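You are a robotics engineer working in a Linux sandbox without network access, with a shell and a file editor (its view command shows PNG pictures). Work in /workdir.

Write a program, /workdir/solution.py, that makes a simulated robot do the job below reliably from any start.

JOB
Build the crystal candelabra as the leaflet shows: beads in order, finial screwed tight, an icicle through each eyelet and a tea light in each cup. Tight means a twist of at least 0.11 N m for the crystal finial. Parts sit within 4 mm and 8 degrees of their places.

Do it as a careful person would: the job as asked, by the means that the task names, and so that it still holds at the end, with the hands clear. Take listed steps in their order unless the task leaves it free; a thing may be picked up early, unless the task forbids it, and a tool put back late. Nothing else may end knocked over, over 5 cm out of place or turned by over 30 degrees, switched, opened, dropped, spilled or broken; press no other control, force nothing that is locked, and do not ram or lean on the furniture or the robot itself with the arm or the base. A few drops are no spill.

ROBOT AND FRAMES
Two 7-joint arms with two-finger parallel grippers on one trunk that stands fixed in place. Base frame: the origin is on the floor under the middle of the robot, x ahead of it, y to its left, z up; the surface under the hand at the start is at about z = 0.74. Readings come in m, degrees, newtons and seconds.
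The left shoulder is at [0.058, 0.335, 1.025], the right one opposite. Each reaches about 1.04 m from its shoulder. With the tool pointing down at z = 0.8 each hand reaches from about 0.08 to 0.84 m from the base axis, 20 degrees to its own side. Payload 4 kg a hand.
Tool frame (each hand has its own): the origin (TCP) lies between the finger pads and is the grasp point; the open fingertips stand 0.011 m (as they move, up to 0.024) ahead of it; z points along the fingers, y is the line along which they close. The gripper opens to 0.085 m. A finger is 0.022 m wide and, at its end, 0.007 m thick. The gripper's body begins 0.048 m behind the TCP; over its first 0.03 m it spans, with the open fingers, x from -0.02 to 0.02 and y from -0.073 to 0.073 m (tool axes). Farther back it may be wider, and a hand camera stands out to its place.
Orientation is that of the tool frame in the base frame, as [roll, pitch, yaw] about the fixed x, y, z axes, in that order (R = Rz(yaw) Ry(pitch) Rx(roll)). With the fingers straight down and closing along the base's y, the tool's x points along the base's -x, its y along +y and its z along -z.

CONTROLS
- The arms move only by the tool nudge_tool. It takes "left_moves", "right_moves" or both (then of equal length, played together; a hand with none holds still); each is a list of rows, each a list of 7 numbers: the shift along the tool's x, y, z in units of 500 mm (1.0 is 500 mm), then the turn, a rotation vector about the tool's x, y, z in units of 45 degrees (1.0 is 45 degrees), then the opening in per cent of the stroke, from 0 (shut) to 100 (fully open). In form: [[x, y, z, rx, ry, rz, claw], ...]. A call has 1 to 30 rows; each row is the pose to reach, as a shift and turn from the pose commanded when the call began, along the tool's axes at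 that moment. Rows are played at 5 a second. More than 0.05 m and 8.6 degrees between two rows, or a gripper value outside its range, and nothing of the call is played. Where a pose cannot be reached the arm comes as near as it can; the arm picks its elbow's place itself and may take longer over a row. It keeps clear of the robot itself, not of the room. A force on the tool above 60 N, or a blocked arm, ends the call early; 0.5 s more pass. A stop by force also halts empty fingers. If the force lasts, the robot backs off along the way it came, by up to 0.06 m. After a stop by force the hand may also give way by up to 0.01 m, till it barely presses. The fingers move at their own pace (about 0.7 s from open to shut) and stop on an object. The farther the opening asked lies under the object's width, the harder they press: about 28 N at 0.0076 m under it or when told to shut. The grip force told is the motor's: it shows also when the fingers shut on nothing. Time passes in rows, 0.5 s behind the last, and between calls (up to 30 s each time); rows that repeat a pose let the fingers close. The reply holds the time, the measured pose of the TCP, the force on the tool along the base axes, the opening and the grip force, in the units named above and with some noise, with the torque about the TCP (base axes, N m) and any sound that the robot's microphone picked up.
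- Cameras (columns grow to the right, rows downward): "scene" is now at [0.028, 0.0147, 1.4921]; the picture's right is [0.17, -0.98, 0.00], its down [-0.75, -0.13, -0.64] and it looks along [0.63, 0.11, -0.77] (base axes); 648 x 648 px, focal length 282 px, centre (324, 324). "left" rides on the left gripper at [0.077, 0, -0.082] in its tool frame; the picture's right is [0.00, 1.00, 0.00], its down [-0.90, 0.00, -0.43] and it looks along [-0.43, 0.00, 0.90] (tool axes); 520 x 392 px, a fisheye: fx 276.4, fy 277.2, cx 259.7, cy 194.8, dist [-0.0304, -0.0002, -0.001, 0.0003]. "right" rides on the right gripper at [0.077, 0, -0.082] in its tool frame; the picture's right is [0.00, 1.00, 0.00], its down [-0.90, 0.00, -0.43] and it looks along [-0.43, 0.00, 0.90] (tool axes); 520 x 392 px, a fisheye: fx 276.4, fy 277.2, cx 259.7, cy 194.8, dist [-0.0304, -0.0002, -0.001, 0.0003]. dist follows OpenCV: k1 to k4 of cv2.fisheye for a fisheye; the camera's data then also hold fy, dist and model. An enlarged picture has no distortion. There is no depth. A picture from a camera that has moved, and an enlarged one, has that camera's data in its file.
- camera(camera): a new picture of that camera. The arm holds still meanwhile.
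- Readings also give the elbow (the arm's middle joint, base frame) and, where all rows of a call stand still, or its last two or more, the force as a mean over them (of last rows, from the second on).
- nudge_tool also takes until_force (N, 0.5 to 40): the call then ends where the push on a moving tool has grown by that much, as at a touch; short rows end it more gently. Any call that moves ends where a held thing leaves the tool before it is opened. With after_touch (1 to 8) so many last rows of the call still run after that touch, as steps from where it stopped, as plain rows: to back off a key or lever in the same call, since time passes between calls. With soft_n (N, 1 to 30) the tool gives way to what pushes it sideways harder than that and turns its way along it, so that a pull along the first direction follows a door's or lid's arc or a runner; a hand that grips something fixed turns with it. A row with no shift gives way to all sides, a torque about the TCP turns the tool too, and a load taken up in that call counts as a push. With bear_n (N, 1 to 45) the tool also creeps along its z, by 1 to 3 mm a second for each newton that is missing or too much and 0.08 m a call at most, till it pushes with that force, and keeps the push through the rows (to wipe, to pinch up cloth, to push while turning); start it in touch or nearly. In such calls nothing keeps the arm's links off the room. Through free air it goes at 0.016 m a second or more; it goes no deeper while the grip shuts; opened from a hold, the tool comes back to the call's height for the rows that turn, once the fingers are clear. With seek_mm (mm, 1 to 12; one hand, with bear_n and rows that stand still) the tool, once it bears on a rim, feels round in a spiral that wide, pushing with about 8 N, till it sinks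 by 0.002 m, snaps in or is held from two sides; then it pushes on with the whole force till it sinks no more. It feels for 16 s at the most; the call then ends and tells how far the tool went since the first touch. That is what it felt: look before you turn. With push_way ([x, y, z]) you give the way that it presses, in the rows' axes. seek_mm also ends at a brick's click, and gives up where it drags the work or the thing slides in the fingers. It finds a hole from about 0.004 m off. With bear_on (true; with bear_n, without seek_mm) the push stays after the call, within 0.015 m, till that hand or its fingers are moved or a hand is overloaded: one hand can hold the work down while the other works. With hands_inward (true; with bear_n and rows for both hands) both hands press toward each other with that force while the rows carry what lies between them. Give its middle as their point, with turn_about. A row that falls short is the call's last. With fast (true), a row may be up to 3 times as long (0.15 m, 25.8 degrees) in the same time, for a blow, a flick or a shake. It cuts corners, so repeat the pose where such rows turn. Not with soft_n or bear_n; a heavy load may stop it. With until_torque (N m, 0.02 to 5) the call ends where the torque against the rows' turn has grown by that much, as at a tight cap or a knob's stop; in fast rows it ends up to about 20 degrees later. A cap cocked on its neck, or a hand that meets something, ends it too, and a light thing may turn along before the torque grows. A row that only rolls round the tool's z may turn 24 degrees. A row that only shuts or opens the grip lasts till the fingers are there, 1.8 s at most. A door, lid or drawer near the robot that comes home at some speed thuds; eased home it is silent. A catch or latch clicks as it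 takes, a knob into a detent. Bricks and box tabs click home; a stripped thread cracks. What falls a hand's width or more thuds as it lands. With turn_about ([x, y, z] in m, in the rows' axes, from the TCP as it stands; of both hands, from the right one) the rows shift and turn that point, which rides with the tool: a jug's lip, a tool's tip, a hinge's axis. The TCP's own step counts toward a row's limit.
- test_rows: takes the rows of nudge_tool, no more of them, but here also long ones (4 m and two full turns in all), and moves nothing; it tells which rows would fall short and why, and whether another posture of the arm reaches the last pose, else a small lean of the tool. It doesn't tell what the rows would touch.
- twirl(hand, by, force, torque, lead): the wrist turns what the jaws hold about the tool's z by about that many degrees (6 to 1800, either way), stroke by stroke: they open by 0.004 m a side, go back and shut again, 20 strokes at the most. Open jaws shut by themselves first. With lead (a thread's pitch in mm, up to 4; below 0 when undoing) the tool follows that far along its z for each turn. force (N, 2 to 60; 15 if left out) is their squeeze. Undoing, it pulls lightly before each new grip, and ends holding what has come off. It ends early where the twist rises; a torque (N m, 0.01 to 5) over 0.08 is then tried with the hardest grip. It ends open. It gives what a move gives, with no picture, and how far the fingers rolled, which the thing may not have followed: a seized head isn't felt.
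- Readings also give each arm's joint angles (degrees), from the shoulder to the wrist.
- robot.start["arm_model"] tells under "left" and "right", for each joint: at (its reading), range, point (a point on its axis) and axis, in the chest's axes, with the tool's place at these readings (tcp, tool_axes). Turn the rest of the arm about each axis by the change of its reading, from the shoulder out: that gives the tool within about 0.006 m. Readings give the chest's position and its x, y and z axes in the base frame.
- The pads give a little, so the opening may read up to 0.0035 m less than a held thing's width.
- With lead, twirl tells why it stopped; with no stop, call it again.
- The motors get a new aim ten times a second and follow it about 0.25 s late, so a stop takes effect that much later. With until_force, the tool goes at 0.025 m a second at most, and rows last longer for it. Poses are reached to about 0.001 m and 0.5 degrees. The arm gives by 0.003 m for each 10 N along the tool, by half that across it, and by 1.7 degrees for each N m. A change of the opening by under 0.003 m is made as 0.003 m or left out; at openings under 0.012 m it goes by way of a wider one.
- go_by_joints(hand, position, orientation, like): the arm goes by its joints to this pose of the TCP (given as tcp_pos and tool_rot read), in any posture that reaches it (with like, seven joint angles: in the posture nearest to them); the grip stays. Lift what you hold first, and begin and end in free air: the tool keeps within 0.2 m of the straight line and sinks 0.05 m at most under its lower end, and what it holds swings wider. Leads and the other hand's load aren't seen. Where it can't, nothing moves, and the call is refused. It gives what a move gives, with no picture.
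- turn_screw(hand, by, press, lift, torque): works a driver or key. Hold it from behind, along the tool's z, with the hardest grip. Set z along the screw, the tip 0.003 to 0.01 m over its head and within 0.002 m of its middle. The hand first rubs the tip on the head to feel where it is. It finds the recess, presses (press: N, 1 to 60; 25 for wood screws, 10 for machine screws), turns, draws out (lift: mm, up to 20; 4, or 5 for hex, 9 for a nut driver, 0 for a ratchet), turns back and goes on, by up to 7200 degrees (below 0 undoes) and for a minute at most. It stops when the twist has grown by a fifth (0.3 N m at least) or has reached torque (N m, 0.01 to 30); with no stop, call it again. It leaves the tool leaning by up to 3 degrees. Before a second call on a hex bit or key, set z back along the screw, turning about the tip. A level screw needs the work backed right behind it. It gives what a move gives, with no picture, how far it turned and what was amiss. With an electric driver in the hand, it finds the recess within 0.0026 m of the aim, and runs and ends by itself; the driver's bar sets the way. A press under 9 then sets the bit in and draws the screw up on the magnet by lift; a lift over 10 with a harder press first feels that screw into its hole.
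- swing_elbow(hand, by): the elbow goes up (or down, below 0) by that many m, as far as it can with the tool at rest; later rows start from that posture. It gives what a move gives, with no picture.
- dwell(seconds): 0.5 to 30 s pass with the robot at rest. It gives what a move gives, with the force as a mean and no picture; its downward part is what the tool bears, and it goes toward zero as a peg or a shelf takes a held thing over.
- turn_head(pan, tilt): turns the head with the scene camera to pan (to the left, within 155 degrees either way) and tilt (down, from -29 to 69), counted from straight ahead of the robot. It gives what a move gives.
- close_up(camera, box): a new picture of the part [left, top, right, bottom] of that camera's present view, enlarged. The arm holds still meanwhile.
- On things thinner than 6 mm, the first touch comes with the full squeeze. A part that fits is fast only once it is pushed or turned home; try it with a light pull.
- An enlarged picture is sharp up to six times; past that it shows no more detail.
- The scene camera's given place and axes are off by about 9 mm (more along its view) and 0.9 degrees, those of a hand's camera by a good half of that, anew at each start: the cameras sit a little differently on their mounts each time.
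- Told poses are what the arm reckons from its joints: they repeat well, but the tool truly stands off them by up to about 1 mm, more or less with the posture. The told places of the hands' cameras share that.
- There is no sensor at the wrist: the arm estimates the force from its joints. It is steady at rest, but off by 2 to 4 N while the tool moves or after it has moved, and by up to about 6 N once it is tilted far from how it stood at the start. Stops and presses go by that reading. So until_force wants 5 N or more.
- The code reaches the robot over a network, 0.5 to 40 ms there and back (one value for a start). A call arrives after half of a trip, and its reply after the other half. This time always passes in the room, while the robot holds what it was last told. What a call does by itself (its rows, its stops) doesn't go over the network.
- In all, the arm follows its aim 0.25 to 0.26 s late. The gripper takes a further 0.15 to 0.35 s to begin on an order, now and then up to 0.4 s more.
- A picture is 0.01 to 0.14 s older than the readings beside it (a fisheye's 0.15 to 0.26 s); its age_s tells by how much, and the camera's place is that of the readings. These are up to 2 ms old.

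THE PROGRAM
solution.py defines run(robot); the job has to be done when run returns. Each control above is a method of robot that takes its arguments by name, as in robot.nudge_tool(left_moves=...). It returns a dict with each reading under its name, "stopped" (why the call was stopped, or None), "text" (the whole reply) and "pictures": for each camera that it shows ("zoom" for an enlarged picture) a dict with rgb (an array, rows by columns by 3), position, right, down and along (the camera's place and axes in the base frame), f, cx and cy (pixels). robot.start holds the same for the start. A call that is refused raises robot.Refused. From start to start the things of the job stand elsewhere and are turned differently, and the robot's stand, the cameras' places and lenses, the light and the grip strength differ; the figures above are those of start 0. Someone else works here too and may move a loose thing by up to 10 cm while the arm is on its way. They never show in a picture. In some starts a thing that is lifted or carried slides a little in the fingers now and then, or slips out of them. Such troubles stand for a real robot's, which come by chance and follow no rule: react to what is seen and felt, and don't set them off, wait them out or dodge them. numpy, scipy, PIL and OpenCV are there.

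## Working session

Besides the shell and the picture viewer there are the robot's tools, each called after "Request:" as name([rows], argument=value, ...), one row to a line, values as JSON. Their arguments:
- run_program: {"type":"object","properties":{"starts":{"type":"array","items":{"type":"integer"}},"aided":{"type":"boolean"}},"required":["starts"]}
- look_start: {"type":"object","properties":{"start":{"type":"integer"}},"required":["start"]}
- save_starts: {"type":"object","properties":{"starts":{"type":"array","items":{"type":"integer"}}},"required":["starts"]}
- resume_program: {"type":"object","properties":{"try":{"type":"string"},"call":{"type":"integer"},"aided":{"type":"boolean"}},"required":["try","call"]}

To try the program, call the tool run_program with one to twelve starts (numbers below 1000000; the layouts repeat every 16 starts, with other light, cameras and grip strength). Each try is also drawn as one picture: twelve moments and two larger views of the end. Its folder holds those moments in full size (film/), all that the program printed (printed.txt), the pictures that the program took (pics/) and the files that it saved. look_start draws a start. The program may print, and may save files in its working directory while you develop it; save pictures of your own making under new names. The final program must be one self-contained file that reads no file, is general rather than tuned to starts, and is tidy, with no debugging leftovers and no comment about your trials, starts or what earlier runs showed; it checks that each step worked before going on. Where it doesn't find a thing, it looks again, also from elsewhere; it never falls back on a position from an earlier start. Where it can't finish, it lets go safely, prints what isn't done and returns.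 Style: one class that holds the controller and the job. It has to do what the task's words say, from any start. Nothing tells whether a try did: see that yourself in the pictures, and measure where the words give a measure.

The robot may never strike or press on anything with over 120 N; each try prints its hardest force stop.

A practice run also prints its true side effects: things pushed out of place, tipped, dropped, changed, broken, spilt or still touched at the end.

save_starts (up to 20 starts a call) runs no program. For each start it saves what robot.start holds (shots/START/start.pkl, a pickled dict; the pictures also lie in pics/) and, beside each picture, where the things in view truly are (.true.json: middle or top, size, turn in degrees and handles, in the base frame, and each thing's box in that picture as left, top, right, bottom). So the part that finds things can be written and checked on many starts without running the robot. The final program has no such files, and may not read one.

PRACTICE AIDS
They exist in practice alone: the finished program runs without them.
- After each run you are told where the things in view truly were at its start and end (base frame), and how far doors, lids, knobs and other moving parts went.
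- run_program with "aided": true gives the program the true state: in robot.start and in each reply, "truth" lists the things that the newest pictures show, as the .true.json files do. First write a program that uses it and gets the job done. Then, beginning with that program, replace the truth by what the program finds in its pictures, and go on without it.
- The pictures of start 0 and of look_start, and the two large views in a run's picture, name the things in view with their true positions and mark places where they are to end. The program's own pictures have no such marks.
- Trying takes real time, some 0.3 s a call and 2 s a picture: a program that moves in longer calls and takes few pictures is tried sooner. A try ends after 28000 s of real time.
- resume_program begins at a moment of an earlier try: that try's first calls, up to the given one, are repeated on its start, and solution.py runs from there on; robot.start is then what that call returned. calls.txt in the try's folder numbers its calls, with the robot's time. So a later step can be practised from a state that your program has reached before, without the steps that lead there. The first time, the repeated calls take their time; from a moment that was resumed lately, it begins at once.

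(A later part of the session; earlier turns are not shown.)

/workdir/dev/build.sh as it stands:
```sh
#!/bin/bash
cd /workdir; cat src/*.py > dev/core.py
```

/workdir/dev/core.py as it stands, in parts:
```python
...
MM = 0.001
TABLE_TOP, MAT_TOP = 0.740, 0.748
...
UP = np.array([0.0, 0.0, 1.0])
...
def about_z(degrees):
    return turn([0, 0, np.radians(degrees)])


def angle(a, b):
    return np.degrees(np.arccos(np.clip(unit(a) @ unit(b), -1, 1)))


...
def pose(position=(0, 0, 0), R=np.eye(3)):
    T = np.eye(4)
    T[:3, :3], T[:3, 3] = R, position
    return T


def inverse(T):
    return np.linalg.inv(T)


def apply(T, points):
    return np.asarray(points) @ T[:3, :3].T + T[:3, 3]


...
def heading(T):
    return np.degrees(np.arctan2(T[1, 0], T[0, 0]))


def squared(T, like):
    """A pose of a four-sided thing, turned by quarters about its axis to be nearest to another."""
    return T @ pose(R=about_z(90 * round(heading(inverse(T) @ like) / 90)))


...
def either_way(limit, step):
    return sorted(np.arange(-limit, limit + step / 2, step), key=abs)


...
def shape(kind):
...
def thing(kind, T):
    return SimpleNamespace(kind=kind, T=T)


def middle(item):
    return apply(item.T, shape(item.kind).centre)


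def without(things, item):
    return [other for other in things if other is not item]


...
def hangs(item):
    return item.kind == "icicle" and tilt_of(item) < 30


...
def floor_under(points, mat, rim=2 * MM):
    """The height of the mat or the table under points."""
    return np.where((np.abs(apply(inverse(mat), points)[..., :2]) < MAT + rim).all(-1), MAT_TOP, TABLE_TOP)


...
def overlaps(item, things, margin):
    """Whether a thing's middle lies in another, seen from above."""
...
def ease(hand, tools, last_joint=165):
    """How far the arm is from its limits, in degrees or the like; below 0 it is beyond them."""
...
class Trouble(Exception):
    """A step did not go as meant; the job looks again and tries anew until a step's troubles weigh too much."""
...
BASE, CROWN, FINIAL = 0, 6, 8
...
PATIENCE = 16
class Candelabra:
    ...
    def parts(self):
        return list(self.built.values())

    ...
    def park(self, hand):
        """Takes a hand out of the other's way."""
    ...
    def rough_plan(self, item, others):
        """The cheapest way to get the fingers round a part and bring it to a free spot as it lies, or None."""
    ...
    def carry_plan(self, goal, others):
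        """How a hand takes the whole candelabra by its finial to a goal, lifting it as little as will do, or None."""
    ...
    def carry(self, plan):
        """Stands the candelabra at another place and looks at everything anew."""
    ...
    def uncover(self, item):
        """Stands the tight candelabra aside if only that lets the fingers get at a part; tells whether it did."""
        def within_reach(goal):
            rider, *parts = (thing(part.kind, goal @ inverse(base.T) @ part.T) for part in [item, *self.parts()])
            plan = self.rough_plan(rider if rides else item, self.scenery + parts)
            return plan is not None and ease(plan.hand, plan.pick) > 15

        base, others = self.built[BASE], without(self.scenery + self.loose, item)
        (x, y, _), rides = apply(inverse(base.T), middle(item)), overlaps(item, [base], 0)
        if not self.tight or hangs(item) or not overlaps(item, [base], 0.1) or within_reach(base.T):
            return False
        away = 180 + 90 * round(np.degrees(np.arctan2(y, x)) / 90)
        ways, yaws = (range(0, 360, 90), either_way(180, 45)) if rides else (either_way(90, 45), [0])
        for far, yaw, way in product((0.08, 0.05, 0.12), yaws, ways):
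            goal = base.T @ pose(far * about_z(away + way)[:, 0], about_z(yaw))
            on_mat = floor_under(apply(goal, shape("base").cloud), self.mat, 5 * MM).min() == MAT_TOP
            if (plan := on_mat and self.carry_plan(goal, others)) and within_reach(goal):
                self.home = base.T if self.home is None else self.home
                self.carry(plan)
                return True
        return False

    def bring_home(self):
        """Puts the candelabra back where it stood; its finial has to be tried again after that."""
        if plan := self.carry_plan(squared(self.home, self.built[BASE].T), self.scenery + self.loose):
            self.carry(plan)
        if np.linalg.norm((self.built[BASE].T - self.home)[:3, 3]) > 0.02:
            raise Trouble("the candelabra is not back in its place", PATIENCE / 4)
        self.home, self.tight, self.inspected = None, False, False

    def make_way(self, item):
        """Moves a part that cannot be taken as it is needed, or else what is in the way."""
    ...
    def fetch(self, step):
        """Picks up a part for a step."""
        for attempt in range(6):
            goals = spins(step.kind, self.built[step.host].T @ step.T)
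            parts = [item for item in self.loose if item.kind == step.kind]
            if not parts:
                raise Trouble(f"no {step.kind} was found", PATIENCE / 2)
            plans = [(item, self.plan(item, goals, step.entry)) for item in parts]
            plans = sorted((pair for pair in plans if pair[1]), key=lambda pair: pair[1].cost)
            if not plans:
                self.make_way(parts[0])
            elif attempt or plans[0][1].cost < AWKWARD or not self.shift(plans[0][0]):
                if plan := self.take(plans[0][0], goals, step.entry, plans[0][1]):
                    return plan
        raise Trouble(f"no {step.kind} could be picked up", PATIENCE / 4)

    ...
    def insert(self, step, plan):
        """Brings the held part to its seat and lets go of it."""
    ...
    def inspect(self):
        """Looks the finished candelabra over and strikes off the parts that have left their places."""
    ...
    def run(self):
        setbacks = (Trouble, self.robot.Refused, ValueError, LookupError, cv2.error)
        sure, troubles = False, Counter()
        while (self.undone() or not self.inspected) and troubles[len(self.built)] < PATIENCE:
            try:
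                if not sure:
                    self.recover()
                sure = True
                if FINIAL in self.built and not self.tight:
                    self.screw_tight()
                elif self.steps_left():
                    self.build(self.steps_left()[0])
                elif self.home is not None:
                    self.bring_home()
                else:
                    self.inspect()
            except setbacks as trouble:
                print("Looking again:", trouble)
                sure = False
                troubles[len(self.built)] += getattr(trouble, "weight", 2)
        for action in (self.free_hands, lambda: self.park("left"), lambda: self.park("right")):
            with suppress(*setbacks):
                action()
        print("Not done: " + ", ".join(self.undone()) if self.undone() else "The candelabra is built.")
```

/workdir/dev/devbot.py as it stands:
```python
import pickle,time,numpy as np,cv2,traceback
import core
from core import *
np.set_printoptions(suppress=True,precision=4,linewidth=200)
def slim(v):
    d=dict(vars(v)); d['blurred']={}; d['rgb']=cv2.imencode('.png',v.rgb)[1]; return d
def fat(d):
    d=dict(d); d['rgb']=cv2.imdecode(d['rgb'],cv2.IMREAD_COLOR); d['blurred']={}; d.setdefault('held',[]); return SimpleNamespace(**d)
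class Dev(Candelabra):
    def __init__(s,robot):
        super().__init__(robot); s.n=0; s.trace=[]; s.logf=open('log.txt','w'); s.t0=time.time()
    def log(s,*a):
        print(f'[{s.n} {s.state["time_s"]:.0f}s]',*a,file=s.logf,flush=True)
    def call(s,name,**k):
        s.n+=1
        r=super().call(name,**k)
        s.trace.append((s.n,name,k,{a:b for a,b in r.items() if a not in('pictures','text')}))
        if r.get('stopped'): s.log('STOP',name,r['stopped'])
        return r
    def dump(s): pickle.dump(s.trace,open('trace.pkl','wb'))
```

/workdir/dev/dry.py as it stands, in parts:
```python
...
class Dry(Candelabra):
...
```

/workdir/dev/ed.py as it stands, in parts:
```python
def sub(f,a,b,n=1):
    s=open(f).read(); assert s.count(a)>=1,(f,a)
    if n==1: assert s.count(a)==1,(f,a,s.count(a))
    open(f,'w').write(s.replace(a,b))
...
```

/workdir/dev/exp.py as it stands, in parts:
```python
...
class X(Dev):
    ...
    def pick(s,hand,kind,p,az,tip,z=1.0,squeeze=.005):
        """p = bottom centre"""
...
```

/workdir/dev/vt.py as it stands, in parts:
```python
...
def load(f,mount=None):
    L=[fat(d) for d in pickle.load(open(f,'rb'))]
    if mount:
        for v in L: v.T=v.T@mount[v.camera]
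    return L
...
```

```bash
cd /workdir; cat src/e_control.py
```

```text
# --------------------------------------------------------------------------- job

# Along the mat: where an elbow would meet the wall, and where the hands wait.
WALL, BERTHS = -0.54, {"left": 0.44, "right": -0.34}
# Survey stations: the camera's place on the mat (away from the robot, toward the hand's
# own side), the way it faces (degrees toward that side) and the tool's lean.
STATIONS = [(-0.10, 0.20, 50, 12), (-0.03, -0.04, 90, 0), (-0.03, 0.13, 90, 0), (-0.03, 0.28, 90, 5),
            (0.11, 0.28, 180, -8), (0.11, 0.08, 200, -12), (-0.03, 0.22, 270, 10)]
ELSEWHERE = [(0, 0, 0, 0), (-0.06, 0.05, 25, 0), (0.05, 0.03, -25, 0)]


def leaflet_steps():
    """The leaflet's order: each part's place on an earlier part, and the height over it at which they first meet."""
    stem = [("foot", 13), ("bead", 39), ("spacer", 67), ("ball", 77), ("spacer", 115), ("crown", 125), ("bead", 143),
            ("finial", 171)]
    rows = ([(kind, BASE, (0, 0, z), 183 - z) for kind, z in stem]
            + [("icicle", CROWN, (*at, -40), 48) for at in EYELETS]
            + [("cup", CROWN, (*at, 2), 13) for at in SOCKETS])
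    rows += [("light", number, (0, 0, 25), 10) for number, row in enumerate(rows, 1) if row[0] == "cup"]
    return [SimpleNamespace(number=number, kind=kind, host=host, T=pose(np.array(at) * MM), entry=entry * MM)
            for number, (kind, host, at, entry) in enumerate(rows, 1)]


BASE, CROWN, FINIAL = 0, 6, 8
STEPS = leaflet_steps()
# The finial's thread: its length and pitch, the twist (N m) at which it is taken as tight,
# and how far the hand pushes down on it so that the base does not turn along.
THREAD, LEAD, TWIST, PRESS = 6 * MM, MM, 0.2, 3 * MM
# A part that stops within SEATED of its seat is in; a plan that costs over AWKWARD is worth a change of grip.
SEATED, AWKWARD = 4.5 * MM, 7
PATIENCE = 16


class Candelabra:
    """The controller of the two arms and the job that it does with them."""

    def __init__(self, robot):
        self.robot = robot
        self.state = dict(robot.start)
        self.lens = dict(robot.start["pictures"])
        self.opening = {hand: STROKE for hand in SIDE}
        self.mount = {}
        self.parked = set()
        self.held = None
        self.mat, self.home = None, None
        self.scenery, self.built, self.loose, self.refuted = [], {}, [], []
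        self.surveys = 0
        self.offered = {}
        self.tried, self.failures = [], Counter()
        self.screwed, self.tight, self.inspected = 0, False, False

    # ---- controls

    def call(self, name, **arguments):
        reply = getattr(self.robot, name)(**arguments)
        self.state.update(reply)
        return reply

    def tool(self, hand):
        R = Rotation.from_euler("xyz", self.state[hand + "_tool_rot"], degrees=True).as_matrix()
        return pose(self.state[hand + "_tcp_pos"], R)

    def width(self, hand):
        return round(float(np.clip(self.state[hand + "_grip_width"], 0, STROKE)), 3)

    def still_held(self):
        hand = self.held.hand
        return self.state[hand + "_gripper_force"] > 3 and self.width(hand) > self.held.width - 4.5 * MM

    def play(self, hand, poses, **options):
        """Runs the hand through poses; tells why it stopped early, if it did."""
        while poses:
            part, poses = poses[:28], poses[28:]
            if self.safe_count(hand, part, 0.04) < len(part):
                self.call("swing_elbow", hand=hand, by=0.2)
                if self.safe_count(hand, part, 0.025) < len(part):
                    raise Trouble(f"the {hand} elbow has no room")
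            rows = [[*(row[:3, 3] / 0.5).tolist(), *(np.degrees(turn_vector(row[:3, :3])) / 45).tolist(),
                     100 * self.opening[hand] / STROKE] for row in inverse(self.tool(hand)) @ part]
            stopped = self.call("nudge_tool", **{hand + "_moves": rows}, **options)["stopped"]
            if self.held is not None and not self.still_held():
                raise Trouble(f"the {self.held.kind} slipped out", 1)
            if stopped:
                return stopped
            if poses and not self.is_at(hand, part[-1], 8 * MM, 1.4):
                return "fell short"
        return None

    def is_at(self, hand, T, distance, degrees):
        off = inverse(T) @ self.tool(hand)
        return np.linalg.norm(off[:3, 3]) < distance and np.degrees(np.linalg.norm(turn_vector(off[:3, :3]))) < degrees

    def move(self, hand, goal, row=0.02, **options):
        """A straight move that has to arrive."""
        stopped = self.play(hand, glide(self.tool(hand), goal, row) + [goal] * 2, **options)
        if stopped or not self.is_at(hand, goal, 4 * MM, 2):
            raise Trouble(f"the {hand} hand did not arrive ({stopped})")

    def roll(self, hand, degrees, push):
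        """Pushes the hand on along its fingers and then rolls it about them."""
        turns = [0, *np.linspace(0, degrees, max(3, abs(degrees) // 15) + 1), degrees]
        rows = [[0, 0, push / 0.5, 0, 0, float(part) / 45, 100 * self.opening[hand] / STROKE] for part in turns]
        if stopped := self.call("nudge_tool", **{hand + "_moves": rows})["stopped"]:
            raise Trouble(f"the {hand} hand did not turn ({stopped})")

    def set_opening(self, hand, width):
        self.opening[hand] = float(np.clip(width, 0, STROKE))
        self.play(hand, [self.tool(hand)] * 3)

    # ---- room to move

    def parts(self):
        return list(self.built.values())

    def things(self):
        return self.scenery + self.parts() + self.loose

    def wall_gap(self, points):
        return apply(inverse(self.mat), points)[..., 1] - WALL

    def safe_count(self, hand, path, gap, bend=-np.inf):
        """How many poses of a path the hand can take before its elbow nears the wall or its wrist straightens."""
        joints = self.state[hand + "_joint angles"]
        elbows, bends = arm_track(self.state["arm_model"][hand], joints, [self.tool(hand), *path])
        gaps = self.wall_gap(elbows)
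        safe = (gaps > min(gap, gaps[0] - 3 * MM)) & (bends > min(bend, bends[0] - 1))
        return int(np.argmin([*safe[1:], False]))

    def berth(self, hand):
        return np.array([shoulder(hand)[0] + 0.42, apply(self.mat, [0, BERTHS[hand], 0])[1], 1.05])

    def obstacles(self, hand, things=None):
        """Points on the things and round the berth of the other hand."""
        other = self.berth(OTHER[hand])
        return np.vstack([cloud_of(self.things() if things is None else things),
                          box_surface(other - [0.11, 0.11, 0.03], other + [0.11, 0.11, 0.4], 0.025)], dtype=np.float32)

    def body(self, hand):
        """The hand with what it holds, as boxes in the tool frame."""
        boxes = hand_boxes(max(self.width(hand), round(self.opening[hand], 3)))
        if self.held is None or self.held.hand != hand:
            return boxes
        cloud = apply(self.held.grip, shape(self.held.kind).cloud)
        slices = np.array_split(cloud[np.argsort(cloud[:, 0])], 8)
        return np.concatenate([boxes, [[points.min(0) - [MM, 0, 0], points.max(0) + [MM, 0, 0]] for points in slices]])

    def room(self, T, boxes, cloud, enough=0.04):
        """The least gap between boxes on the tool and the things, the table or the wall."""
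        corners = apply(T, box_corners(boxes))
        floor = (corners[:, 2] - floor_under(corners, self.mat)).min()
        return min(floor, self.wall_gap(corners).min() - 0.01, gap_to(T, boxes, cloud, enough))

    def wrist_follows(self, hand, path):
        """Whether the last joint stays in its range along a path from where the hand is."""
        joint = np.unwrap(posture(hand, np.array([self.tool(hand), *path])).joints[6], period=360)
        joint += 360 * round((self.state[hand + "_joint angles"][6] - joint[0]) / 360)
        return abs(joint[-1]) < 168 and np.abs(joint).max() < max(168, abs(joint[0]) + 8)

    def raised(self, hand, T, height):
        """A pose above T, drawn to or from the shoulder as far as the arm needs."""
        above = shifted(T, UP * max(0.0, height - T[2, 3]))
        inward = unit((shoulder(hand) - T[:3, 3]) * [1, 1, 0])
        options = np.array([shifted(above, inward * d) for d in either_way(0.2, 0.01)])
        return options[np.argmax(np.minimum(ease(hand, options), min(1.0, ease(hand, T))))]

    def route(self, hand, goal, margin=0.02):
        """The lowest clear path to a pose that the arm can follow."""
        start, boxes, cloud = self.tool(hand), self.body(hand), self.obstacles(hand)
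        ends = [(T[:3, 3], self.room(T, boxes, cloud)) for T in (start, goal)]
        limit = min(0.0, *ease(hand, np.array([start, goal]), np.inf)) - 3
        shortest = wrap(tilt_and_yaw(goal[:3, :3])[1] - tilt_and_yaw(start[:3, :3])[1])
        best, backs = (-0.7 * margin, None), [(0, 0), (0.07, 0.07), (0, 0.07), (0.07, 0)]
        for back, height, level in product(backs, [0, *np.arange(0.84, 1.13, 0.04)], (False, True)):
            if 0 < height < min(start[2, 3], goal[2, 3]):
                continue
            outer = [T @ pose(-UP * by) for T, by in zip((start, goal), back)]
            tops = [pose(T[:3, 3], tool_turn(tilt_and_yaw(T[:3, :3])[1])) if level else T for T in outer]
            corners = [start, outer[0], *(self.raised(hand, T, height) for T in tops), outer[1], goal]
            for wind in (shortest, shortest - 360 * np.sign(shortest)):
                legs = [(a, b, wind if i == 2 else None) for i, (a, b) in enumerate(zip(corners, corners[1:]))
                        if i == 2 or not np.allclose(a, b)]
                fine = [T for a, b, w in legs for T in glide(a, b, 0.012, w)]
                if ease(hand, np.array(fine), np.inf).min() < limit or not self.wrist_follows(hand, fine):
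                    continue
                spare = 0.0
                for T in fine:
                    needed = min(margin, *(gap - MM + 0.1 * np.linalg.norm(T[:3, 3] - p) for p, gap in ends))
                    room = self.room(T, boxes, cloud, margin)
                    spare = min(spare, room - needed)
                    if spare <= best[0] or room < min(needed - MM, 0.3 * needed):
                        break
                else:
                    best = (spare, [T for a, b, w in legs for T in [*glide(a, b, 0.035, w), b]])
                    if spare > -2 * MM:
                        return best[1]
        if best[1] is None:
            raise Trouble(f"no clear way for the {hand} hand")
        return best[1]

    def travel(self, hand, goal):
        """Takes the hand to a pose round everything that is known, and lets it settle."""
        try:
            path = self.route(hand, goal)
        except Trouble:
            self.park(hand)
            path = self.route(hand, goal)
        self.parked.discard(hand)
        self.go_along(hand, path)

    def go_along(self, hand, path):
        """Runs a path in pieces between which the elbow is kept off the wall."""
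        path = path + path[-1:] * 2
        while path:
            self.mind_elbow(hand)
            count = max(1, self.safe_count(hand, path[:24] if len(path) > 27 else path, 0.075, 12))
            part, path = path[:count], path[count:]
            stopped = self.play(hand, part)
            if stopped or not self.is_at(hand, part[-1], 8 * MM, 3):
                raise Trouble(f"the {hand} hand did not arrive ({stopped})")

    def mind_elbow(self, hand):
        """Brings a strayed elbow back up, away from the wall and to where the wrist is bent."""
        T, elbow, joints = self.tool(hand), hand + "_elbow", hand + "_joint angles"
        wanted = posture(hand, T)
        gap, bend = self.wall_gap(wanted.elbow), min(22, wanted.joints[5] - 6)
        strayed = (np.linalg.norm(self.state[elbow] - wanted.elbow) > 0.08 or self.state[joints][5] < bend
                   or self.wall_gap(self.state[elbow]) < min(0.11, gap - 0.025))
        if (strayed and wanted.ahead > 0.02 and abs(wanted.joints[6] - self.state[joints][6]) < 60
                and abs(wanted.joints[6]) < 170 and self.room(T, self.body(hand), self.obstacles(hand)) > 0.035):
            with suppress(self.robot.Refused):
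                self.call("go_by_joints", hand=hand, position=self.state[hand + "_tcp_pos"],
                          orientation=self.state[hand + "_tool_rot"], like=[float(joint) for joint in wanted.joints])
        if self.wall_gap(self.state[elbow]) < min(0.1, gap - 0.07) or 0 < self.state[joints][5] < bend:
            self.call("swing_elbow", hand=hand, by=0.2)

    def park(self, hand):
        """Takes a hand out of the other's way."""
        if hand not in self.parked:
            options = np.array([pose(self.berth(hand), tool_turn(azimuth)) for azimuth in range(0, 360, 15)])
            joint = np.clip(self.state[hand + "_joint angles"][6], -110, 110)
            goal = options[np.argmin(np.abs(posture(hand, options).joints[6] - joint))]
            self.go_along(hand, self.route(hand, goal))
            self.parked.add(hand)

    # ---- cameras

    def view_of(self, camera, picture):
        return SimpleNamespace(rgb=picture["rgb"], blurred={}, held=[], f=picture["f"],
                               centre=np.array([picture["cx"], picture["cy"]]) - 0.5,
                               T=told_pose(picture) @ self.mount.get(camera, np.eye(4)),
                               hands=[(self.tool(hand), self.width(hand)) for hand in SIDE])

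    def zoom(self, camera, box):
        reply = self.call("close_up", camera=camera, box=[int(round(side)) for side in box])
        return self.view_of(camera, reply["pictures"]["zoom"])

    def eye(self, hand, T):
        return T @ CAMERA @ self.mount.get(hand, np.eye(4))

    def look(self, hand, point, radius):
        """An enlarged picture of the space within radius of a point."""
        local = apply(inverse(self.eye(hand, self.tool(hand))), point)
        centre = fisheye_pixels(self.lens[hand], local)
        half = np.clip(self.lens[hand]["f"] * radius / np.linalg.norm(local), 44, 180)
        centre = np.clip(centre, half, np.array(self.lens[hand]["rgb"].shape[1::-1]) - half)
        return self.zoom(hand, [*(centre - half), *(centre + half)])

    def in_hand(self, T):
        return [] if self.held is None else [thing(self.held.kind, T @ self.held.grip)]

    def look_twice(self, hand, T, point, radius, hiders):
        """Pictures of a level ring round a point from the two best places near T."""
        probes = np.array([point + radius * about_z(yaw)[:, 0] for yaw in range(0, 360, 30)])
        boxes, cloud, places = self.body(hand), self.obstacles(hand), []
        needed = min(0.012, self.room(T, boxes, cloud) - 2 * MM)
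        for shift in product(either_way(0.054, 0.018), either_way(0.054, 0.018), (0, 0.025)):
            V = shifted(T, shift)
            eye = self.eye(hand, V)
            pixels = fisheye_pixels(self.lens[hand], apply(inverse(eye), probes))
            seen = ((pixels > 25) & (pixels < np.array(self.lens[hand]["rgb"].shape[1::-1]) - 25)).all(1)
            seen &= ~behind_hands(probes, eye[:3, 3], [(V, self.width(hand))], 3 * MM)
            seen &= ~behind_things(probes, eye[:3, 3], hiders + self.in_hand(V))
            if ease(hand, V) > -1:
                places.append((seen.mean() - 2 * np.linalg.norm(shift), V, eye[:3, 3] - point))
        chosen = []
        for _ in range(2):
            places.sort(key=lambda place: -place[0] - sum(min(angle(place[2], way), 16) / 25 for *_, way in chosen))
            chosen += islice((place for place in places if self.room(place[1], boxes, cloud) > needed), 1)
        views = []
        for _, V, _ in chosen[::-1]:
            self.travel(hand, V)
            views.append(self.look(hand, point, radius + 0.022))
        return views

    # ---- survey

    def find_mat(self):
        for pan, tilt in [(None, None), (0, 55), (20, 55), (-20, 55), (0, 40)]:
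            if pan is not None:
                self.call("turn_head", pan=pan, tilt=tilt)
            self.mat = mat_in(self.view_of("scene", self.call("camera", camera="scene")["pictures"]["scene"]))
            if self.mat is not None:
                return
        raise Trouble("the mat was not found")

    def station(self, hand, away, aside, azimuth, lean):
        """A tool pose that holds the camera high over a place of the mat, or as near as is easy."""
        side, cloud = SIDE[hand], self.obstacles(hand)
        for change, inward in product(either_way(30, 15), either_way(0.24, 0.02)):
            R = tool_turn(heading(self.mat) + side * azimuth + change, lean)
            T = pose(apply(self.mat, [away - inward, side * aside, 0.39]) - R @ CAMERA[:3, 3], R)
            if (ease(hand, T) > 2 and abs(posture(hand, T).joints[6]) < 145
                    and self.room(T, self.body(hand), cloud) > 0.03):
                return T
        return None

    def scan(self, hand):
        """Pictures of the table from the hand's stations; the first scan also calibrates its camera."""
        self.park(OTHER[hand])
        self.opening[hand] = STROKE
        views, wide, spots = [], [], np.zeros((0, 3))
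        for place in np.add(STATIONS, ELSEWHERE[self.surveys % len(ELSEWHERE)]):
            T = self.station(hand, *place)
            if T is None:
                continue
            self.travel(hand, T)
            if hand not in self.mount:
                wide.append(self.call("camera", camera=hand)["pictures"][hand])
            eye = self.eye(hand, T)
            for column, row in product((140, 260, 380), (65, 185)):
                ray = eye[:3, :3] @ fisheye_rays(self.lens[hand], np.array([[column, row]]))[0]
                spot = apply(inverse(self.mat), eye[:3, 3] + ray * (MAT_TOP - eye[2, 3]) / ray[2])
                if -0.24 < spot[0] < 0.42 and -0.68 < spot[1] < 0.68:
                    views.append(self.zoom(hand, [column - 65, row - 65, column + 65, row + 65]))
        if wide:
            mount, spots = mounting_error(wide)
            if len(spots) < 100:
                raise Trouble(f"the {hand} camera could not be calibrated")
            self.mount[hand] = mount
            for view in views:
                view.T = view.T @ mount
        return views, spots

    def scan_all(self):
        """Both hands' pictures of the table, and the spots in space that calibrating their cameras gave."""
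        if self.mat is None:
            self.find_mat()
        views, spots = zip(*(self.scan(hand) for hand in sorted(SIDE, key=self.parked.__contains__)))
        self.surveys += 1
        return sum(views, []), np.vstack(spots)

    def make_out(self, views, spots):
        """Finds everything on the table anew; a part that was lost near its place may have fallen into it."""
        self.mat = fit(thing("mat", self.mat), views, (), 12 * MM, 1.5 * MM,
                       leeway([0.02, 0.02, 1e-5], [0.001, 0.001, 5])).T
        leaflet = [item for item in self.scenery if item.kind == "leaflet"] or leaflet_in(spots, self.mat, views)
        layers = edge_layers(views, self.mat)
        racks = {item.kind: item for item in search(views, layers, self.mat, RACKS, leaflet, self.scenery)}
        self.scenery = leaflet + list(racks.values())
        bases = [stood_up(guess).T for guess in guesses(layers, self.mat, "base", 0)[:4]]
        known = self.built.setdefault(BASE, thing("base", self.mat))
        self.find_candelabra([known.T, *bases], views)
        if len(racks) < len(RACKS):
            raise Trouble("not found: " + ", ".join(RACKS.keys() - racks))
        for step in self.steps_left():
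            if step.number in self.offered and step.host in self.built:
                self.confirm(step)
        wanted = Counter(step.kind for step in self.steps_left())
        earlier, self.loose = self.loose, icicles_in(racks["icicle rack"], views)
        wanted["icicle"] = max(0, wanted["icicle"] - len(self.loose))
        self.loose += search(views, layers, self.mat, wanted, self.things(), earlier, self.refuted)

    def find_candelabra(self, bases, views):
        """Fits the base from the best of some poses, and then the crown, which has a little play on the rod."""
        self.refit(BASE, [pose([*T[:2, 3], MAT_TOP], T[:3, :3]) for T in bases], views)
        if CROWN in self.built:
            self.refit(CROWN, [self.built[CROWN].T @ pose(R=about_z(yaw)) for yaw in (0, -5, 5)], views)

    def refit(self, number, poses, views):
        part, fits = self.built[number], []
        before = part.T
        for T in poses:
            self.follow(number, squared(T, before))
            fits.append(fit(part, best_views(views, part, 5), without(self.parts(), part), 3 * MM, 0.6 * MM, UPRIGHT))
        best = max(fits, key=lambda found: found.score)
        self.follow(number, best.T if best.score > 0.35 else before)
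        if best.score <= 0.35:
            raise Trouble(f"the {part.kind} was not found")

    def follow(self, number, T):
        """Notes that a built part, with all that it carries, is at T."""
        change, carried = T @ inverse(self.built[number].T), {number}
        for step in STEPS:
            if step.host in carried:
                carried.add(step.number)
        for other in carried & self.built.keys():
            self.built[other].T = change @ self.built[other].T

    def steps_left(self):
        return [step for step in STEPS if step.number not in self.built]

    def missing(self):
        """How many of each kind are still needed and were not found."""
        return Counter(step.kind for step in self.steps_left()) - Counter(item.kind for item in self.loose)
```

```bash
cd /workdir; cat runs/039_start74/log.txt | tail -30; cat dev/dry.py | head -80; cat dev/drop.py
```

```text
[229 1336s] PRINT Looking again: the icicle cannot be reached
[325 1415s]   fit refit base 0.67 n854 d[-0.2  0.  -0.3] w[ 0.  -0.  -0.3]
[325 1415s]   fit refit base 0.21 n949 d[-0.2  1.  -0.5] w[ 0.  0. -0.]
[325 1415s]   fit refit base 0.20 n921 d[-0.4 -0.8 -0.3] w[-0.   0.   0.1]
[325 1415s]   fit refit base 0.26 n499 d[-2.   0.9  0.3] w[-0.   0.   0.1]
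[325 1415s]   fit refit base 0.19 n777 d[-0.9  2.3  0. ] w[0.  0.  0.1]
[325 1415s]   fit refit crown 0.61 n5867 d[ 0.1  0.1 -0.1] w[0.  0.  0.3]
[325 1415s]   fit refit crown 0.61 n5918 d[ 0.2  0.  -0.1] w[0.  0.  5.3]
[325 1415s]   fit refit crown 0.61 n5886 d[ 0.1  0.1 -0. ] w[ 0.   0.  -4.7]
[331 1435s]   fit in_place icicle 0.36 n112 d[-1.7 -2.   4.2] w[ 1.3 -0.7 -0.4]
[336 1442s]   fit in_place icicle 0.44 n99 d[-0.9 -1.3 -1.5] w[-2.2  0.5  0.1]
[336 1442s] world light[0.311, 0.338]@20 light[0.278, 0.458]@16 light[0.337, 0.235]@23 light[0.531, 0.413] cup[0.57, 0.011] cup[0.431, -0.028] cup[0.464, -0.214] cup[0.391, 0.155] icicle[0.485, 0.252]@81 icicle[0.558, 0.211]@154 icicle[0.564, 0.145]@81 base[0.546, 0.185] missing {}
[336 1442s] STEP 10 icicle real 606 cpu 123
[336 1442s] PULL? icicle [0.485 0.252 0.754]
[336 1442s] PRINT Looking again: the icicle cannot be reached
[424 1522s]   fit refit base 0.58 n768 d[-0.2 -0.4  0.5] w[-0.  -0.  -0.3]
[424 1522s]   fit refit base 0.13 n987 d[-1.1 -1.7 -0.3] w[-0.   0.   0.4]
[424 1522s]   fit refit base 0.14 n962 d[-2.5  1.5 -1.4] w[ 0.   0.  -0.2]
[424 1522s]   fit refit base 0.22 n915 d[-0.6  1.4 -2. ] w[0. 0. 0.]
[424 1522s]   fit refit base 0.35 n561 d[-0.3  1.4  0.3] w[-0.  -0.  -0.1]
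[424 1522s]   fit refit crown 0.59 n3670 d[ 0.4 -0.6 -0.5] w[ 0.  -0.   0.1]
[424 1522s]   fit refit crown 0.58 n3672 d[ 0.4 -0.5 -0.3] w[ 0.  -0.   4.9]
[424 1522s]   fit refit crown 0.52 n3665 d[ 0.2  0.3 -0.2] w[ 0.  -0.  -4.3]
[432 1546s]   fit in_place icicle 0.36 n111 d[-1.8 -0.8  3.1] w[ 0.4 -0.8 -0.2]
[436 1551s]   fit in_place icicle 0.41 n58 d[ 0.3 -0.4 -1.8] w[-1.9 -1.7 -0. ]
[436 1551s] world light[0.337, 0.235]@22 light[0.311, 0.337]@20 light[0.278, 0.457]@17 light[0.531, 0.413] cup[0.431, -0.029] cup[0.57, 0.011] cup[0.464, -0.215] cup[0.391, 0.155] icicle[0.564, 0.145]@83 icicle[0.573, 0.147]@54 icicle[0.558, 0.212]@160 base[0.546, 0.184] missing {}
[436 1551s] STEP 10 icicle real 790 cpu 158
[436 1551s] PULL? icicle [0.564 0.145 0.765]
[436 1551s] PRINT Looking again: the icicle cannot be reached
[437 1585s] PRINT Not done: icicle, icicle, icicle, cup, cup, cup, cup, light, light, light, light
# kinematic dry run of the planner on saved worlds
import sys,os; sys.path.insert(0,'/workdir/dev')
from devbot import *
import ik
def nofit(item,*a,**k): return SimpleNamespace(kind=item.kind,T=item.T.copy(),score=1,count=999)
core.fit=core.find_axis=core.find_lean=core.find_tip=nofit; core.tealness=lambda *a:1
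class Refused(Exception): pass
class Dry(Candelabra):
    def __init__(s,n):
        st=pickle.load(open(f'/workdir/shots/{n%16}/start.pkl','rb'))
        super().__init__(SimpleNamespace(start=st,Refused=Refused)); vars(s).update(pickle.load(open(f'/workdir/dev/world{n}.pkl','rb'))); s.built=dict(enumerate(s.built)) if isinstance(s.built,list) else s.built; s.rows=0; s.calls=0; s.looks=0; s.grasp=None
    mingap=1; fixes=0; j6=99
    def call(s,name,**k):
        s.calls+=1
        if name=='nudge_tool':
            h='left' if 'left_moves' in k else 'right'; T0=s.tool(h); j=s.state[h+'_joint angles'][6]; s.rows+=len(k[h+'_moves'])+2.5; prev=np.eye(4)
            for r in k[h+'_moves']:
                P=pose(np.array(r[:3])*.5,turn(np.radians(np.array(r[3:6])*45))); d=inverse(prev)@P; prev=P
                assert np.linalg.norm(d[:3,3])<.05 and np.degrees(np.linalg.norm(turn_vector(d[:3,:3])))<(24 if np.linalg.norm(d[:3,3])<1e-6 and d[2,2]>.99999 else 8.6),'row too long'
                T=T0@P; a=posture(h,T); j+=wrap(a.joints[6]-j)
            s.state[h+'_tcp_pos']=T[:3,3]; s.state[h+'_tool_rot']=Rotation.from_matrix(T[:3,:3]).as_euler('xyz',degrees=True)
            s.setq(h,ik.sim(h,np.array(s.state[h+'_joint angles'],float),k[h+'_moves'],sub=2)); w=r[6]/100*STROKE
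            s.state[h+'_grip_width']=w+SQUEEZE if s.grasp and h==s.grasp[0] and abs(w+SQUEEZE-girth(s.grasp[1]))<1e-4 else w
            s.state[h+"_gripper_force"]=20
        if name=='go_by_joints': s.setq(k['hand'],k['like']); s.fixes+=1
        if name=='swing_elbow':
            h=k['hand']; core.ELBOW_TO_LEFT=np.radians(-8); q=np.array(posture(h,s.tool(h)).joints); core.ELBOW_TO_LEFT=np.radians(8); s.fixes+=100
            if s.wall_gap(ik.fk(h,q)[2])>s.wall_gap(s.state[h+'_elbow']): s.setq(h,q)
            elif s.wall_gap(posture(h,s.tool(h)).elbow)<s.wall_gap(s.state[h+'_elbow']): s.setq(h,posture(h,s.tool(h)).joints)
        return dict(stopped='x' if name=='twirl' else None,text='')
    def setq(s,h,q):
        G=s.tool(h); q=np.array(q,float)
        for _ in range(4):
            T,J,e=ik.fk(h,q); q+=np.degrees(np.linalg.pinv(J,1e-3)@np.r_[G[:3,3]-T[:3,3],turn_vector(G[:3,:3]@T[:3,:3].T)])
        s.state[h+'_joint angles']=list(q); s.state[h+'_elbow']=e
        s.j6=min(s.j6,q[5])
        if s.mat is not None: s.mingap=min(s.mingap,s.wall_gap(e))
    def stroke(s,hand,T,deg): s.move(hand,T); s.roll(hand,deg,PRESS); s.screwed+=deg; return s.screwed>2200
    def find_candelabra(s,*a): pass
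    def recover(s):
        if not s.loose: return
        it=s.loose[-1]; it.T=settled(it,s.mat).T
        if it.kind=='foot' and tilt_of(it)<60: it.T=pose([*middle(it)[:2],MAT_TOP])
    def pull_out(s,it):
        s.grasp=None; s.still_held=lambda:True; r=super().pull_out(it); del s.still_held; s.out+=['PULL']*r; return r
    def uncover(s,it):
        s.rider=it if overlaps(it,[s.built[0]],0) else None; return super().uncover(it)
    def carry(s,plan):
        s.grasp=None; s.grip_finial=lambda h:None; b=s.built[0].T; super().carry(plan); s.free_hands(); s.out.append('CARRY'); d=inverse(b)@s.built[0].T
        if os.environ.get('V'): print('carry',plan.hand,(s.mat[:3,:3].T@(s.built[0].T-b)[:3,3]).round(3),round(heading(d)),len(plan.path))
        if getattr(s,'rider',None): s.rider.T=s.built[0].T@inverse(b)@s.rider.T
        s.rider=None
    def look(s,*a): s.looks+=1; return SimpleNamespace(hands=[(s.tool(h),s.width(h)) for h in SIDE])
    def take(s,item,goals,entry,plan):
        s.grasp=(plan.hand,item.kind); t0=tilt_of(item); p=super().take(item,goals,entry,plan)
        lean=lambda T:angle(T[:3,2],-UP)
        s.out.append(f"{'' if entry else '>'}{item.kind}{'' if t0<5 else f'@{t0:.0f}'}:"+('NONE' if p is None else f"{p.hand[0]}{p.grip.pitch}"+(f'({lean(p.pick):.0f},{lean(p.place):.0f})' if p.grip.pitch or t0>5 else '')+(f'd{p.drop*1e3:.0f}' if p.drop else '')+f' {p.cost:.1f}'+(f' {p.pick[:2,3].round(2)}>{p.place[:2,3].round(2)}' if os.environ.get('I') else '')))
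        return p
if __name__=='__main__':
  core.print=lambda *a:None
  for n in map(int,sys.argv[1:]):
    c=Dry(n); c.out=[]; t=time.time()
    try:
        c.park('right'); c.park('left')
        for st in STEPS:
            c.build(st)
            if st.number==FINIAL: c.screw_tight()
    except Trouble as e: c.out.append('TROUBLE '+str(e))
    print(n,f'cpu {time.time()-t:.0f} robot {c.rows/5:.0f}s calls {c.calls} gap {c.mingap:.3f} fixes {c.fixes} j{c.j6:.0f} n{len(c.out)}',' | '.join(c.out),flush=True)
# rehearsal: lets parts fall on their way to the seat, forgets them, and lets the job find them again
from full import *
class Drop(Full):
    TODO=[]; budget=None
    def __init__(s,robot):
        super().__init__(robot); s.state.setdefault('arm_model',pickle.load(open('/workdir/shots/2010/start.pkl','rb'))['arm_model']); s.todo=list(s.TODO)
    def call(s,name,**k):
        if s.budget is not None and name=='nudge_tool' and s.held is not None:
            h=s.held.hand; rows=[list(r) for r in k[h+'_moves']]; p=np.zeros(3)
            for i,r in enumerate(rows):
                s.budget-=np.linalg.norm(np.array(r[:3])*.5-p); p=np.array(r[:3])*.5
                if s.budget<0:
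                    s.opening[h]=girth(s.held.kind)+RELEASE; rows=(rows+rows[-1:]*3)[:i+3][:30]
                    rows=[r if j<i-1 else r[:6]+[100*s.opening[h]/STROKE] for j,r in enumerate(rows)]
                    s.budget=None; super().call(name,**{h+'_moves':rows}); s.log('DROPPED',s.held.kind,(s.mat[:3,:3].T@(s.tool(h)[:3,3]-s.built[0].T[:3,3])).round(3)); s.held=None
                    raise Trouble('dropped',0)
        return super().call(name,**k)
    def build(s,step):
        if s.todo and s.todo[0][0]==step.kind:
            steps=[x for x in s.steps_left() if x.kind==step.kind]
            while s.todo and s.todo[0][0]==step.kind:
                st=steps.pop(0); plan=s.fetch(st); s.budget=s.todo.pop(0)[1]
                try: s.insert(st,plan); s.confirm(st)
                except Trouble as t: s.log('PRINT',t)
                s.budget=None; s.tried=[]; s.failures=Counter()
            s.flush('drop'); pickle.dump({k:getattr(s,k) for k in s.KEEP},open(f'dropped{s.n}.pkl','wb')); raise Trouble('dropped',0)
        super().build(step)
def until(robot,ck,kind,todo=(),look=False):
    class Stop(Drop):
        TODO=todo
        def build(s,step):
            if step.kind==kind:
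                if s.home is not None: s.bring_home(); s.screw_tight()
                raise KeyboardInterrupt
            if look and not s.n: raise Trouble('look',0)
            super().build(step)
    try: go(robot,ck,Stop)
    except KeyboardInterrupt: pass
```

```bash
cd /workdir; bash dev/build.sh; cat > /tmp/why5.py <<'E'
import sys; sys.path.insert(0,'/workdir/dev')
from dry import *
c=Dry(10); c.out=[]; c.park('left'); c.park('right'); vars(c).update(pickle.load(open('/workdir/runs/039_start74/ck336.pkl','rb')))
ic=[i for i in c.loose if i.kind=='icicle']; item=ic[int(sys.argv[1])]; base=c.built[0]
print('base on mat',apply(inverse(c.mat),base.T[:3,3]).round(3),'yaw',heading(inverse(c.mat)@base.T))
for o in c.scenery+c.loose: print(' ',o.kind,apply(inverse(c.mat),middle(o)).round(3),round(heading(inverse(c.mat)@o.T)))
others=without(c.scenery+c.loose,item)
(x,y,_),rides=apply(inverse(base.T),middle(item)),overlaps(item,[base],0); print(x,y,rides,c.tight,hangs(item))
away = 180 + 90 * round(np.degrees(np.arctan2(y, x)) / 90)
ways, yaws = (range(0, 360, 45), either_way(180, 90)) if rides else (either_way(90, 45), [0])
for far,yaw,way in product((0.05,.08,.12),yaws,ways):
    goal=base.T@pose(far*about_z(away+way)[:,0],about_z(yaw)); rider,*parts=(thing(p.kind,goal@inverse(base.T)@p.T) for p in [item,*c.parts()]); t=time.time()
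    on=floor_under(apply(goal, shape("base").cloud), c.mat, 5 * MM).min() == MAT_TOP
    cp=c.carry_plan(goal,others); cp2=c.carry_plan(goal,[o for o in others if o.kind!='icicle'])
    p=cp2 and c.rough_plan(rider if rides else item,c.scenery+parts)
    print(far,way,yaw,(c.mat[:3,:3].T@(goal-base.T)[:3,3]).round(2)[:2],'on',on,'carry',bool(cp),bool(cp2),f'{time.time()-t:.0f}s',p and f'{p.hand} cost {p.cost:.1f} lean {angle(p.pick[:3,2],-UP):.0f} ease {ease(p.hand,p.pick):.0f}',flush=True)
E
python /tmp/why5.py 0 > /tmp/w0.txt & python /tmp/why5.py 2 > /tmp/w2.txt; wait; cat /tmp/w0.txt; grep -v 'False False' /tmp/w2.txt | tail -n +15
```

```text
base on mat [ 0.021 -0.001 -0.   ] yaw -0.36463643159082293
  leaflet [ 0.298 -0.049  0.129] 3
  icicle rack [0.056 0.113 0.028] 0
  cup rack [-0.075 -0.225  0.01 ] 0
  light [-0.171  0.204  0.016] -155
  light [-0.174  0.328  0.015] -177
  light [-0.17   0.098  0.017] 169
  light [0.061 0.225 0.019] 136
  cup [ 0.003 -0.175  0.018] -34
  cup [-0.142 -0.18   0.018] -9
  cup [-0.154 -0.369  0.018] 18
  cup [-0.136  0.007  0.018] 8
  icicle [-0.022  0.079  0.006] -21
  icicle [0.039 0.022 0.044] -148
  icicle [ 0.029 -0.044  0.018] 172
-0.04375028704892803 0.07946345147185717 False True False
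0.05 0.0 0 [-0.   -0.05] on True carry False True 3s None
0.05 -45.0 0 [-0.04 -0.04] on True carry False False 0s None
0.05 45.0 0 [ 0.04 -0.04] on True carry False True 3s None
0.05 -90.0 0 [-0.05  0.  ] on True carry False True 3s None
0.05 90.0 0 [ 0.05 -0.  ] on True carry False True 3s None
0.08 0.0 0 [-0.   -0.08] on True carry False True 2s left cost 3.0 lean 12 ease 24
0.08 -45.0 0 [-0.06 -0.06] on True carry False False 0s None
0.08 45.0 0 [ 0.06 -0.06] on True carry False True 3s None
0.08 -90.0 0 [-0.08  0.  ] on True carry False False 0s None
0.08 90.0 0 [ 0.08 -0.  ] on True carry False True 3s None
0.12 0.0 0 [-0.   -0.12] on True carry False False 0s None
0.12 -45.0 0 [-0.09 -0.08] on True carry False False 0s None
0.12 45.0 0 [ 0.08 -0.09] on True carry False True 1s left cost 2.3 lean 12 ease 27
0.12 -90.0 0 [-0.12  0.  ] on True carry False False 0s None
0.12 90.0 0 [ 0.12 -0.  ] on False carry False True 1s left cost 2.3 lean 12 ease 27
  icicle [ 0.029 -0.044  0.018] 172
0.007834014569114034 -0.04317908253205618 True True False
0.05 90 0.0 [-0.05  0.  ] on True carry False True 6s None
0.05 180 0.0 [-0.   -0.05] on True carry False True 5s None
0.05 225 0.0 [ 0.04 -0.04] on True carry False True 4s None
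0.05 270 0.0 [ 0.05 -0.  ] on True carry False True 4s None
0.05 180 -90.0 [-0.   -0.05] on True carry False True 5s None
0.05 225 -90.0 [ 0.04 -0.04] on True carry False True 4s None
0.05 180 90.0 [-0.   -0.05] on True carry False True 3s left cost 4.8 lean 48 ease 35
0.05 225 90.0 [ 0.04 -0.04] on True carry False True 3s left cost 4.7 lean 48 ease 31
0.05 180 -180.0 [-0.   -0.05] on True carry False True 4s left cost 5.6 lean 48 ease 7
0.05 225 -180.0 [ 0.04 -0.04] on True carry False True 4s None
0.05 180 180.0 [-0.   -0.05] on True carry False True 4s left cost 5.6 lean 48 ease 7
0.05 225 180.0 [ 0.04 -0.04] on True carry False True 4s None
0.08 180 0.0 [-0.   -0.08] on True carry False True 3s None
0.08 225 0.0 [ 0.06 -0.06] on True carry False True 4s None
0.08 270 0.0 [ 0.08 -0.  ] on True carry False True 3s left cost 5.5 lean 48 ease 13
0.08 180 -90.0 [-0.   -0.08] on True carry False True 5s None
0.08 225 -90.0 [ 0.06 -0.06] on True carry False True 4s None
0.08 180 90.0 [-0.   -0.08] on True carry False True 4s left cost 4.8 lean 48 ease 37
0.08 225 90.0 [ 0.06 -0.06] on True carry False True 3s left cost 4.9 lean 48 ease 22
0.08 180 -180.0 [-0.   -0.08] on True carry False True 4s left cost 5.1 lean 48 ease 19
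0.08 225 -180.0 [ 0.06 -0.06] on True carry False True 3s None
0.08 180 180.0 [-0.   -0.08] on True carry False True 4s left cost 5.1 lean 48 ease 19
0.08 225 180.0 [ 0.06 -0.06] on True carry False True 4s None
0.12 225 0.0 [ 0.08 -0.09] on True carry False True 3s None
0.12 270 0.0 [ 0.12 -0.  ] on False carry False True 3s left cost 5.1 lean 48 ease 19
0.12 225 -90.0 [ 0.08 -0.09] on True carry False True 4s right cost 8.6 lean 48 ease 10
0.12 225 90.0 [ 0.08 -0.09] on True carry False True 3s None
0.12 225 -180.0 [ 0.08 -0.09] on True carry False True 3s right cost 8.1 lean 48 ease 12
0.12 225 180.0 [ 0.08 -0.09] on True carry False True 3s right cost 8.1 lean 48 ease 12
```

```bash
cd /workdir; cat dev/ed.py; cat > /tmp/e1.py <<'E'
import sys; sys.path.insert(0,'/workdir/dev')
from ed import *
sub(F,'''        base, others = self.built[BASE], without(self.scenery + self.loose, item)
        (x, y, _), rides''','''        base = self.built[BASE]
        others = self.scenery + [other for other in without(self.loose, item) if not overlaps(other, [base], 8 * MM)]
        (x, y, _), rides''')
sub(F,'''        """Puts the candelabra back where it stood; its finial has to be tried again after that."""
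        if plan := self.carry_plan(squared(self.home, self.built[BASE].T), self.scenery + self.loose):
            self.carry(plan)
        if np.linalg.norm((self.built[BASE].T - self.home)[:3, 3]) > 0.02:
            raise Trouble("the candelabra is not back in its place", PATIENCE / 4)
        self.home, self.tight, self.inspected = None, False, False
''','''        """Puts the candelabra back where it stood, after which its finial is tried again; tells whether it could."""
        base = self.built[BASE]
        plan = self.home is not None and self.carry_plan(squared(self.home, base.T), self.scenery + self.loose)
        if plan:
            self.carry(plan)
            if np.linalg.norm((base.T - self.home)[:3, 3]) > 0.02:
                raise Trouble("the candelabra is not back in its place", PATIENCE / 4)
            self.home, self.tight, self.inspected = None, False, False
        return bool(plan)
''')
sub(F,'''        for attempt in range(6):
            goals''','''        for attempt in range(7):
            goals''')
sub(F,'''            if not plans:
                self.make_way(parts[0])
''','''            if not plans:
                if attempt < 2 or not self.bring_home():
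                    self.make_way(parts[0])
''')
sub(F,'''                elif self.home is not None:
                    self.bring_home()
                else:
                    self.inspect()
''','''                elif self.home is None:
                    self.inspect()
                elif not self.bring_home():
                    raise Trouble("the place of the candelabra is not free", PATIENCE / 4)
''')
E
python /tmp/e1.py; bash dev/build.sh; grep -n "def overlaps" -A8 src/*.py; cat dev/drymap.py
```

```text
def sub(f,a,b,n=1):
    s=open(f).read(); assert s.count(a)>=1,(f,a)
    if n==1: assert s.count(a)==1,(f,a,s.count(a))
    open(f,'w').write(s.replace(a,b))
def between(f,a,b,new):
    s=open(f).read(); i=s.index(a); j=s.index(b,i) if b else len(s); open(f,'w').write(s[:i]+new+s[j:])
A,B,C,W,D,E_,F=['src/'+x+'.py' for x in('a_geometry','b_shapes','c_vision','c_wsearch','d_arm','e_control','f_job')]
src/c_wsearch.py:236:def overlaps(item, things, margin):
src/c_wsearch.py-237-    """Whether a thing's middle lies in another, seen from above."""
src/c_wsearch.py-238-    for other in things:
src/c_wsearch.py-239-        offset = apply(inverse(other.T), middle(item))
src/c_wsearch.py-240-        if other.kind == "leaflet":
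src/c_wsearch.py-241-            if offset[0] > -8 * MM and abs(offset[1]) < BLOCKS["leaflet"][1][1] * MM:
src/c_wsearch.py-242-                return True
src/c_wsearch.py-243-        elif other.kind in BLOCKS or other.kind == "base":
src/c_wsearch.py-244-            cloud = shape(other.kind).cloud
# map of where a fallen part can be recovered: python dev/drymap.py world kind@tilt
from dry import *
import copy
core.print=lambda *a:None
n=int(sys.argv[1]); kind,t=sys.argv[2].split('@'); t=int(t); c=Dry(n); c.out=[]; c.park('right'); c.park('left'); st=[s for s in STEPS if s.kind==kind][int(os.environ.get('TH',0))]
for s in STEPS[:st.number-1]:
    c.loose=without(c.loose,next(i for i in c.loose if i.kind==s.kind)); c.built[s.number]=thing(s.kind,c.built[s.host].T@s.T)
c.tight=st.number>FINIAL
c.loose=[i for i in c.loose if i.kind!=kind]; rng=np.random.default_rng(0); tree=cKDTree(cloud_of(c.things())); b=apply(inverse(c.mat),c.built[0].T[:3,3]); S=float(os.environ.get('S',.04))
for x in b[0]+np.arange(.08,-.081,-S):
    row=''
    for y in b[1]+np.arange(.08,-.081,-S):
        p=apply(c.mat,[x,y,0]); on=np.abs(apply(inverse(c.built[0].T),p)[:2]).max()<.055; p[2]=floor_under(p,c.mat)+.0125*on; r='#'
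        for _ in range(12):
            it=thing(kind,shifted(template(kind,t,int(rng.uniform(0,360)))[0],p))
            if tree.query(cloud_of([it])[1:]+UP*.004*on)[0].min()>.003 and not overlaps(it,without(c.things(),c.built[0]) if on else c.things(),.003):
                d=copy.copy(c)
                for k in('state','built','loose','parked','opening','offered','tried','failures','refuted'): setattr(d,k,copy.deepcopy(getattr(c,k)))
                d.out=[]; d.loose.append(it)
                if os.environ.get('ONLY') and f'{round((x-b[0])/S)},{round((y-b[1])/S)}' not in os.environ['ONLY'].split(): r='.'; break
                try: d.build(st); r=str(len(d.out))+'P'*('PULL' in d.out)+'C'*('CARRY' in d.out)
                except Trouble as e: r='X' if 'reached' in str(e) else 'T'; os.environ.get('V') and print(f'{round((x-b[0])/S)},{round((y-b[1])/S)}',e,d.out); vars(d).pop('grip_finial',0); vars(d).pop('still_held',0); pickle.dump({k:v for k,v in vars(d).items() if k!='robot'},open(f'/tmp/case_{round((x-b[0])/S)},{round((y-b[1])/S)}.pkl','wb'))
                break
        row+=(r+"'"*int(on)).ljust(5)
    print(f'{x:5.2f}',row,flush=True)
```

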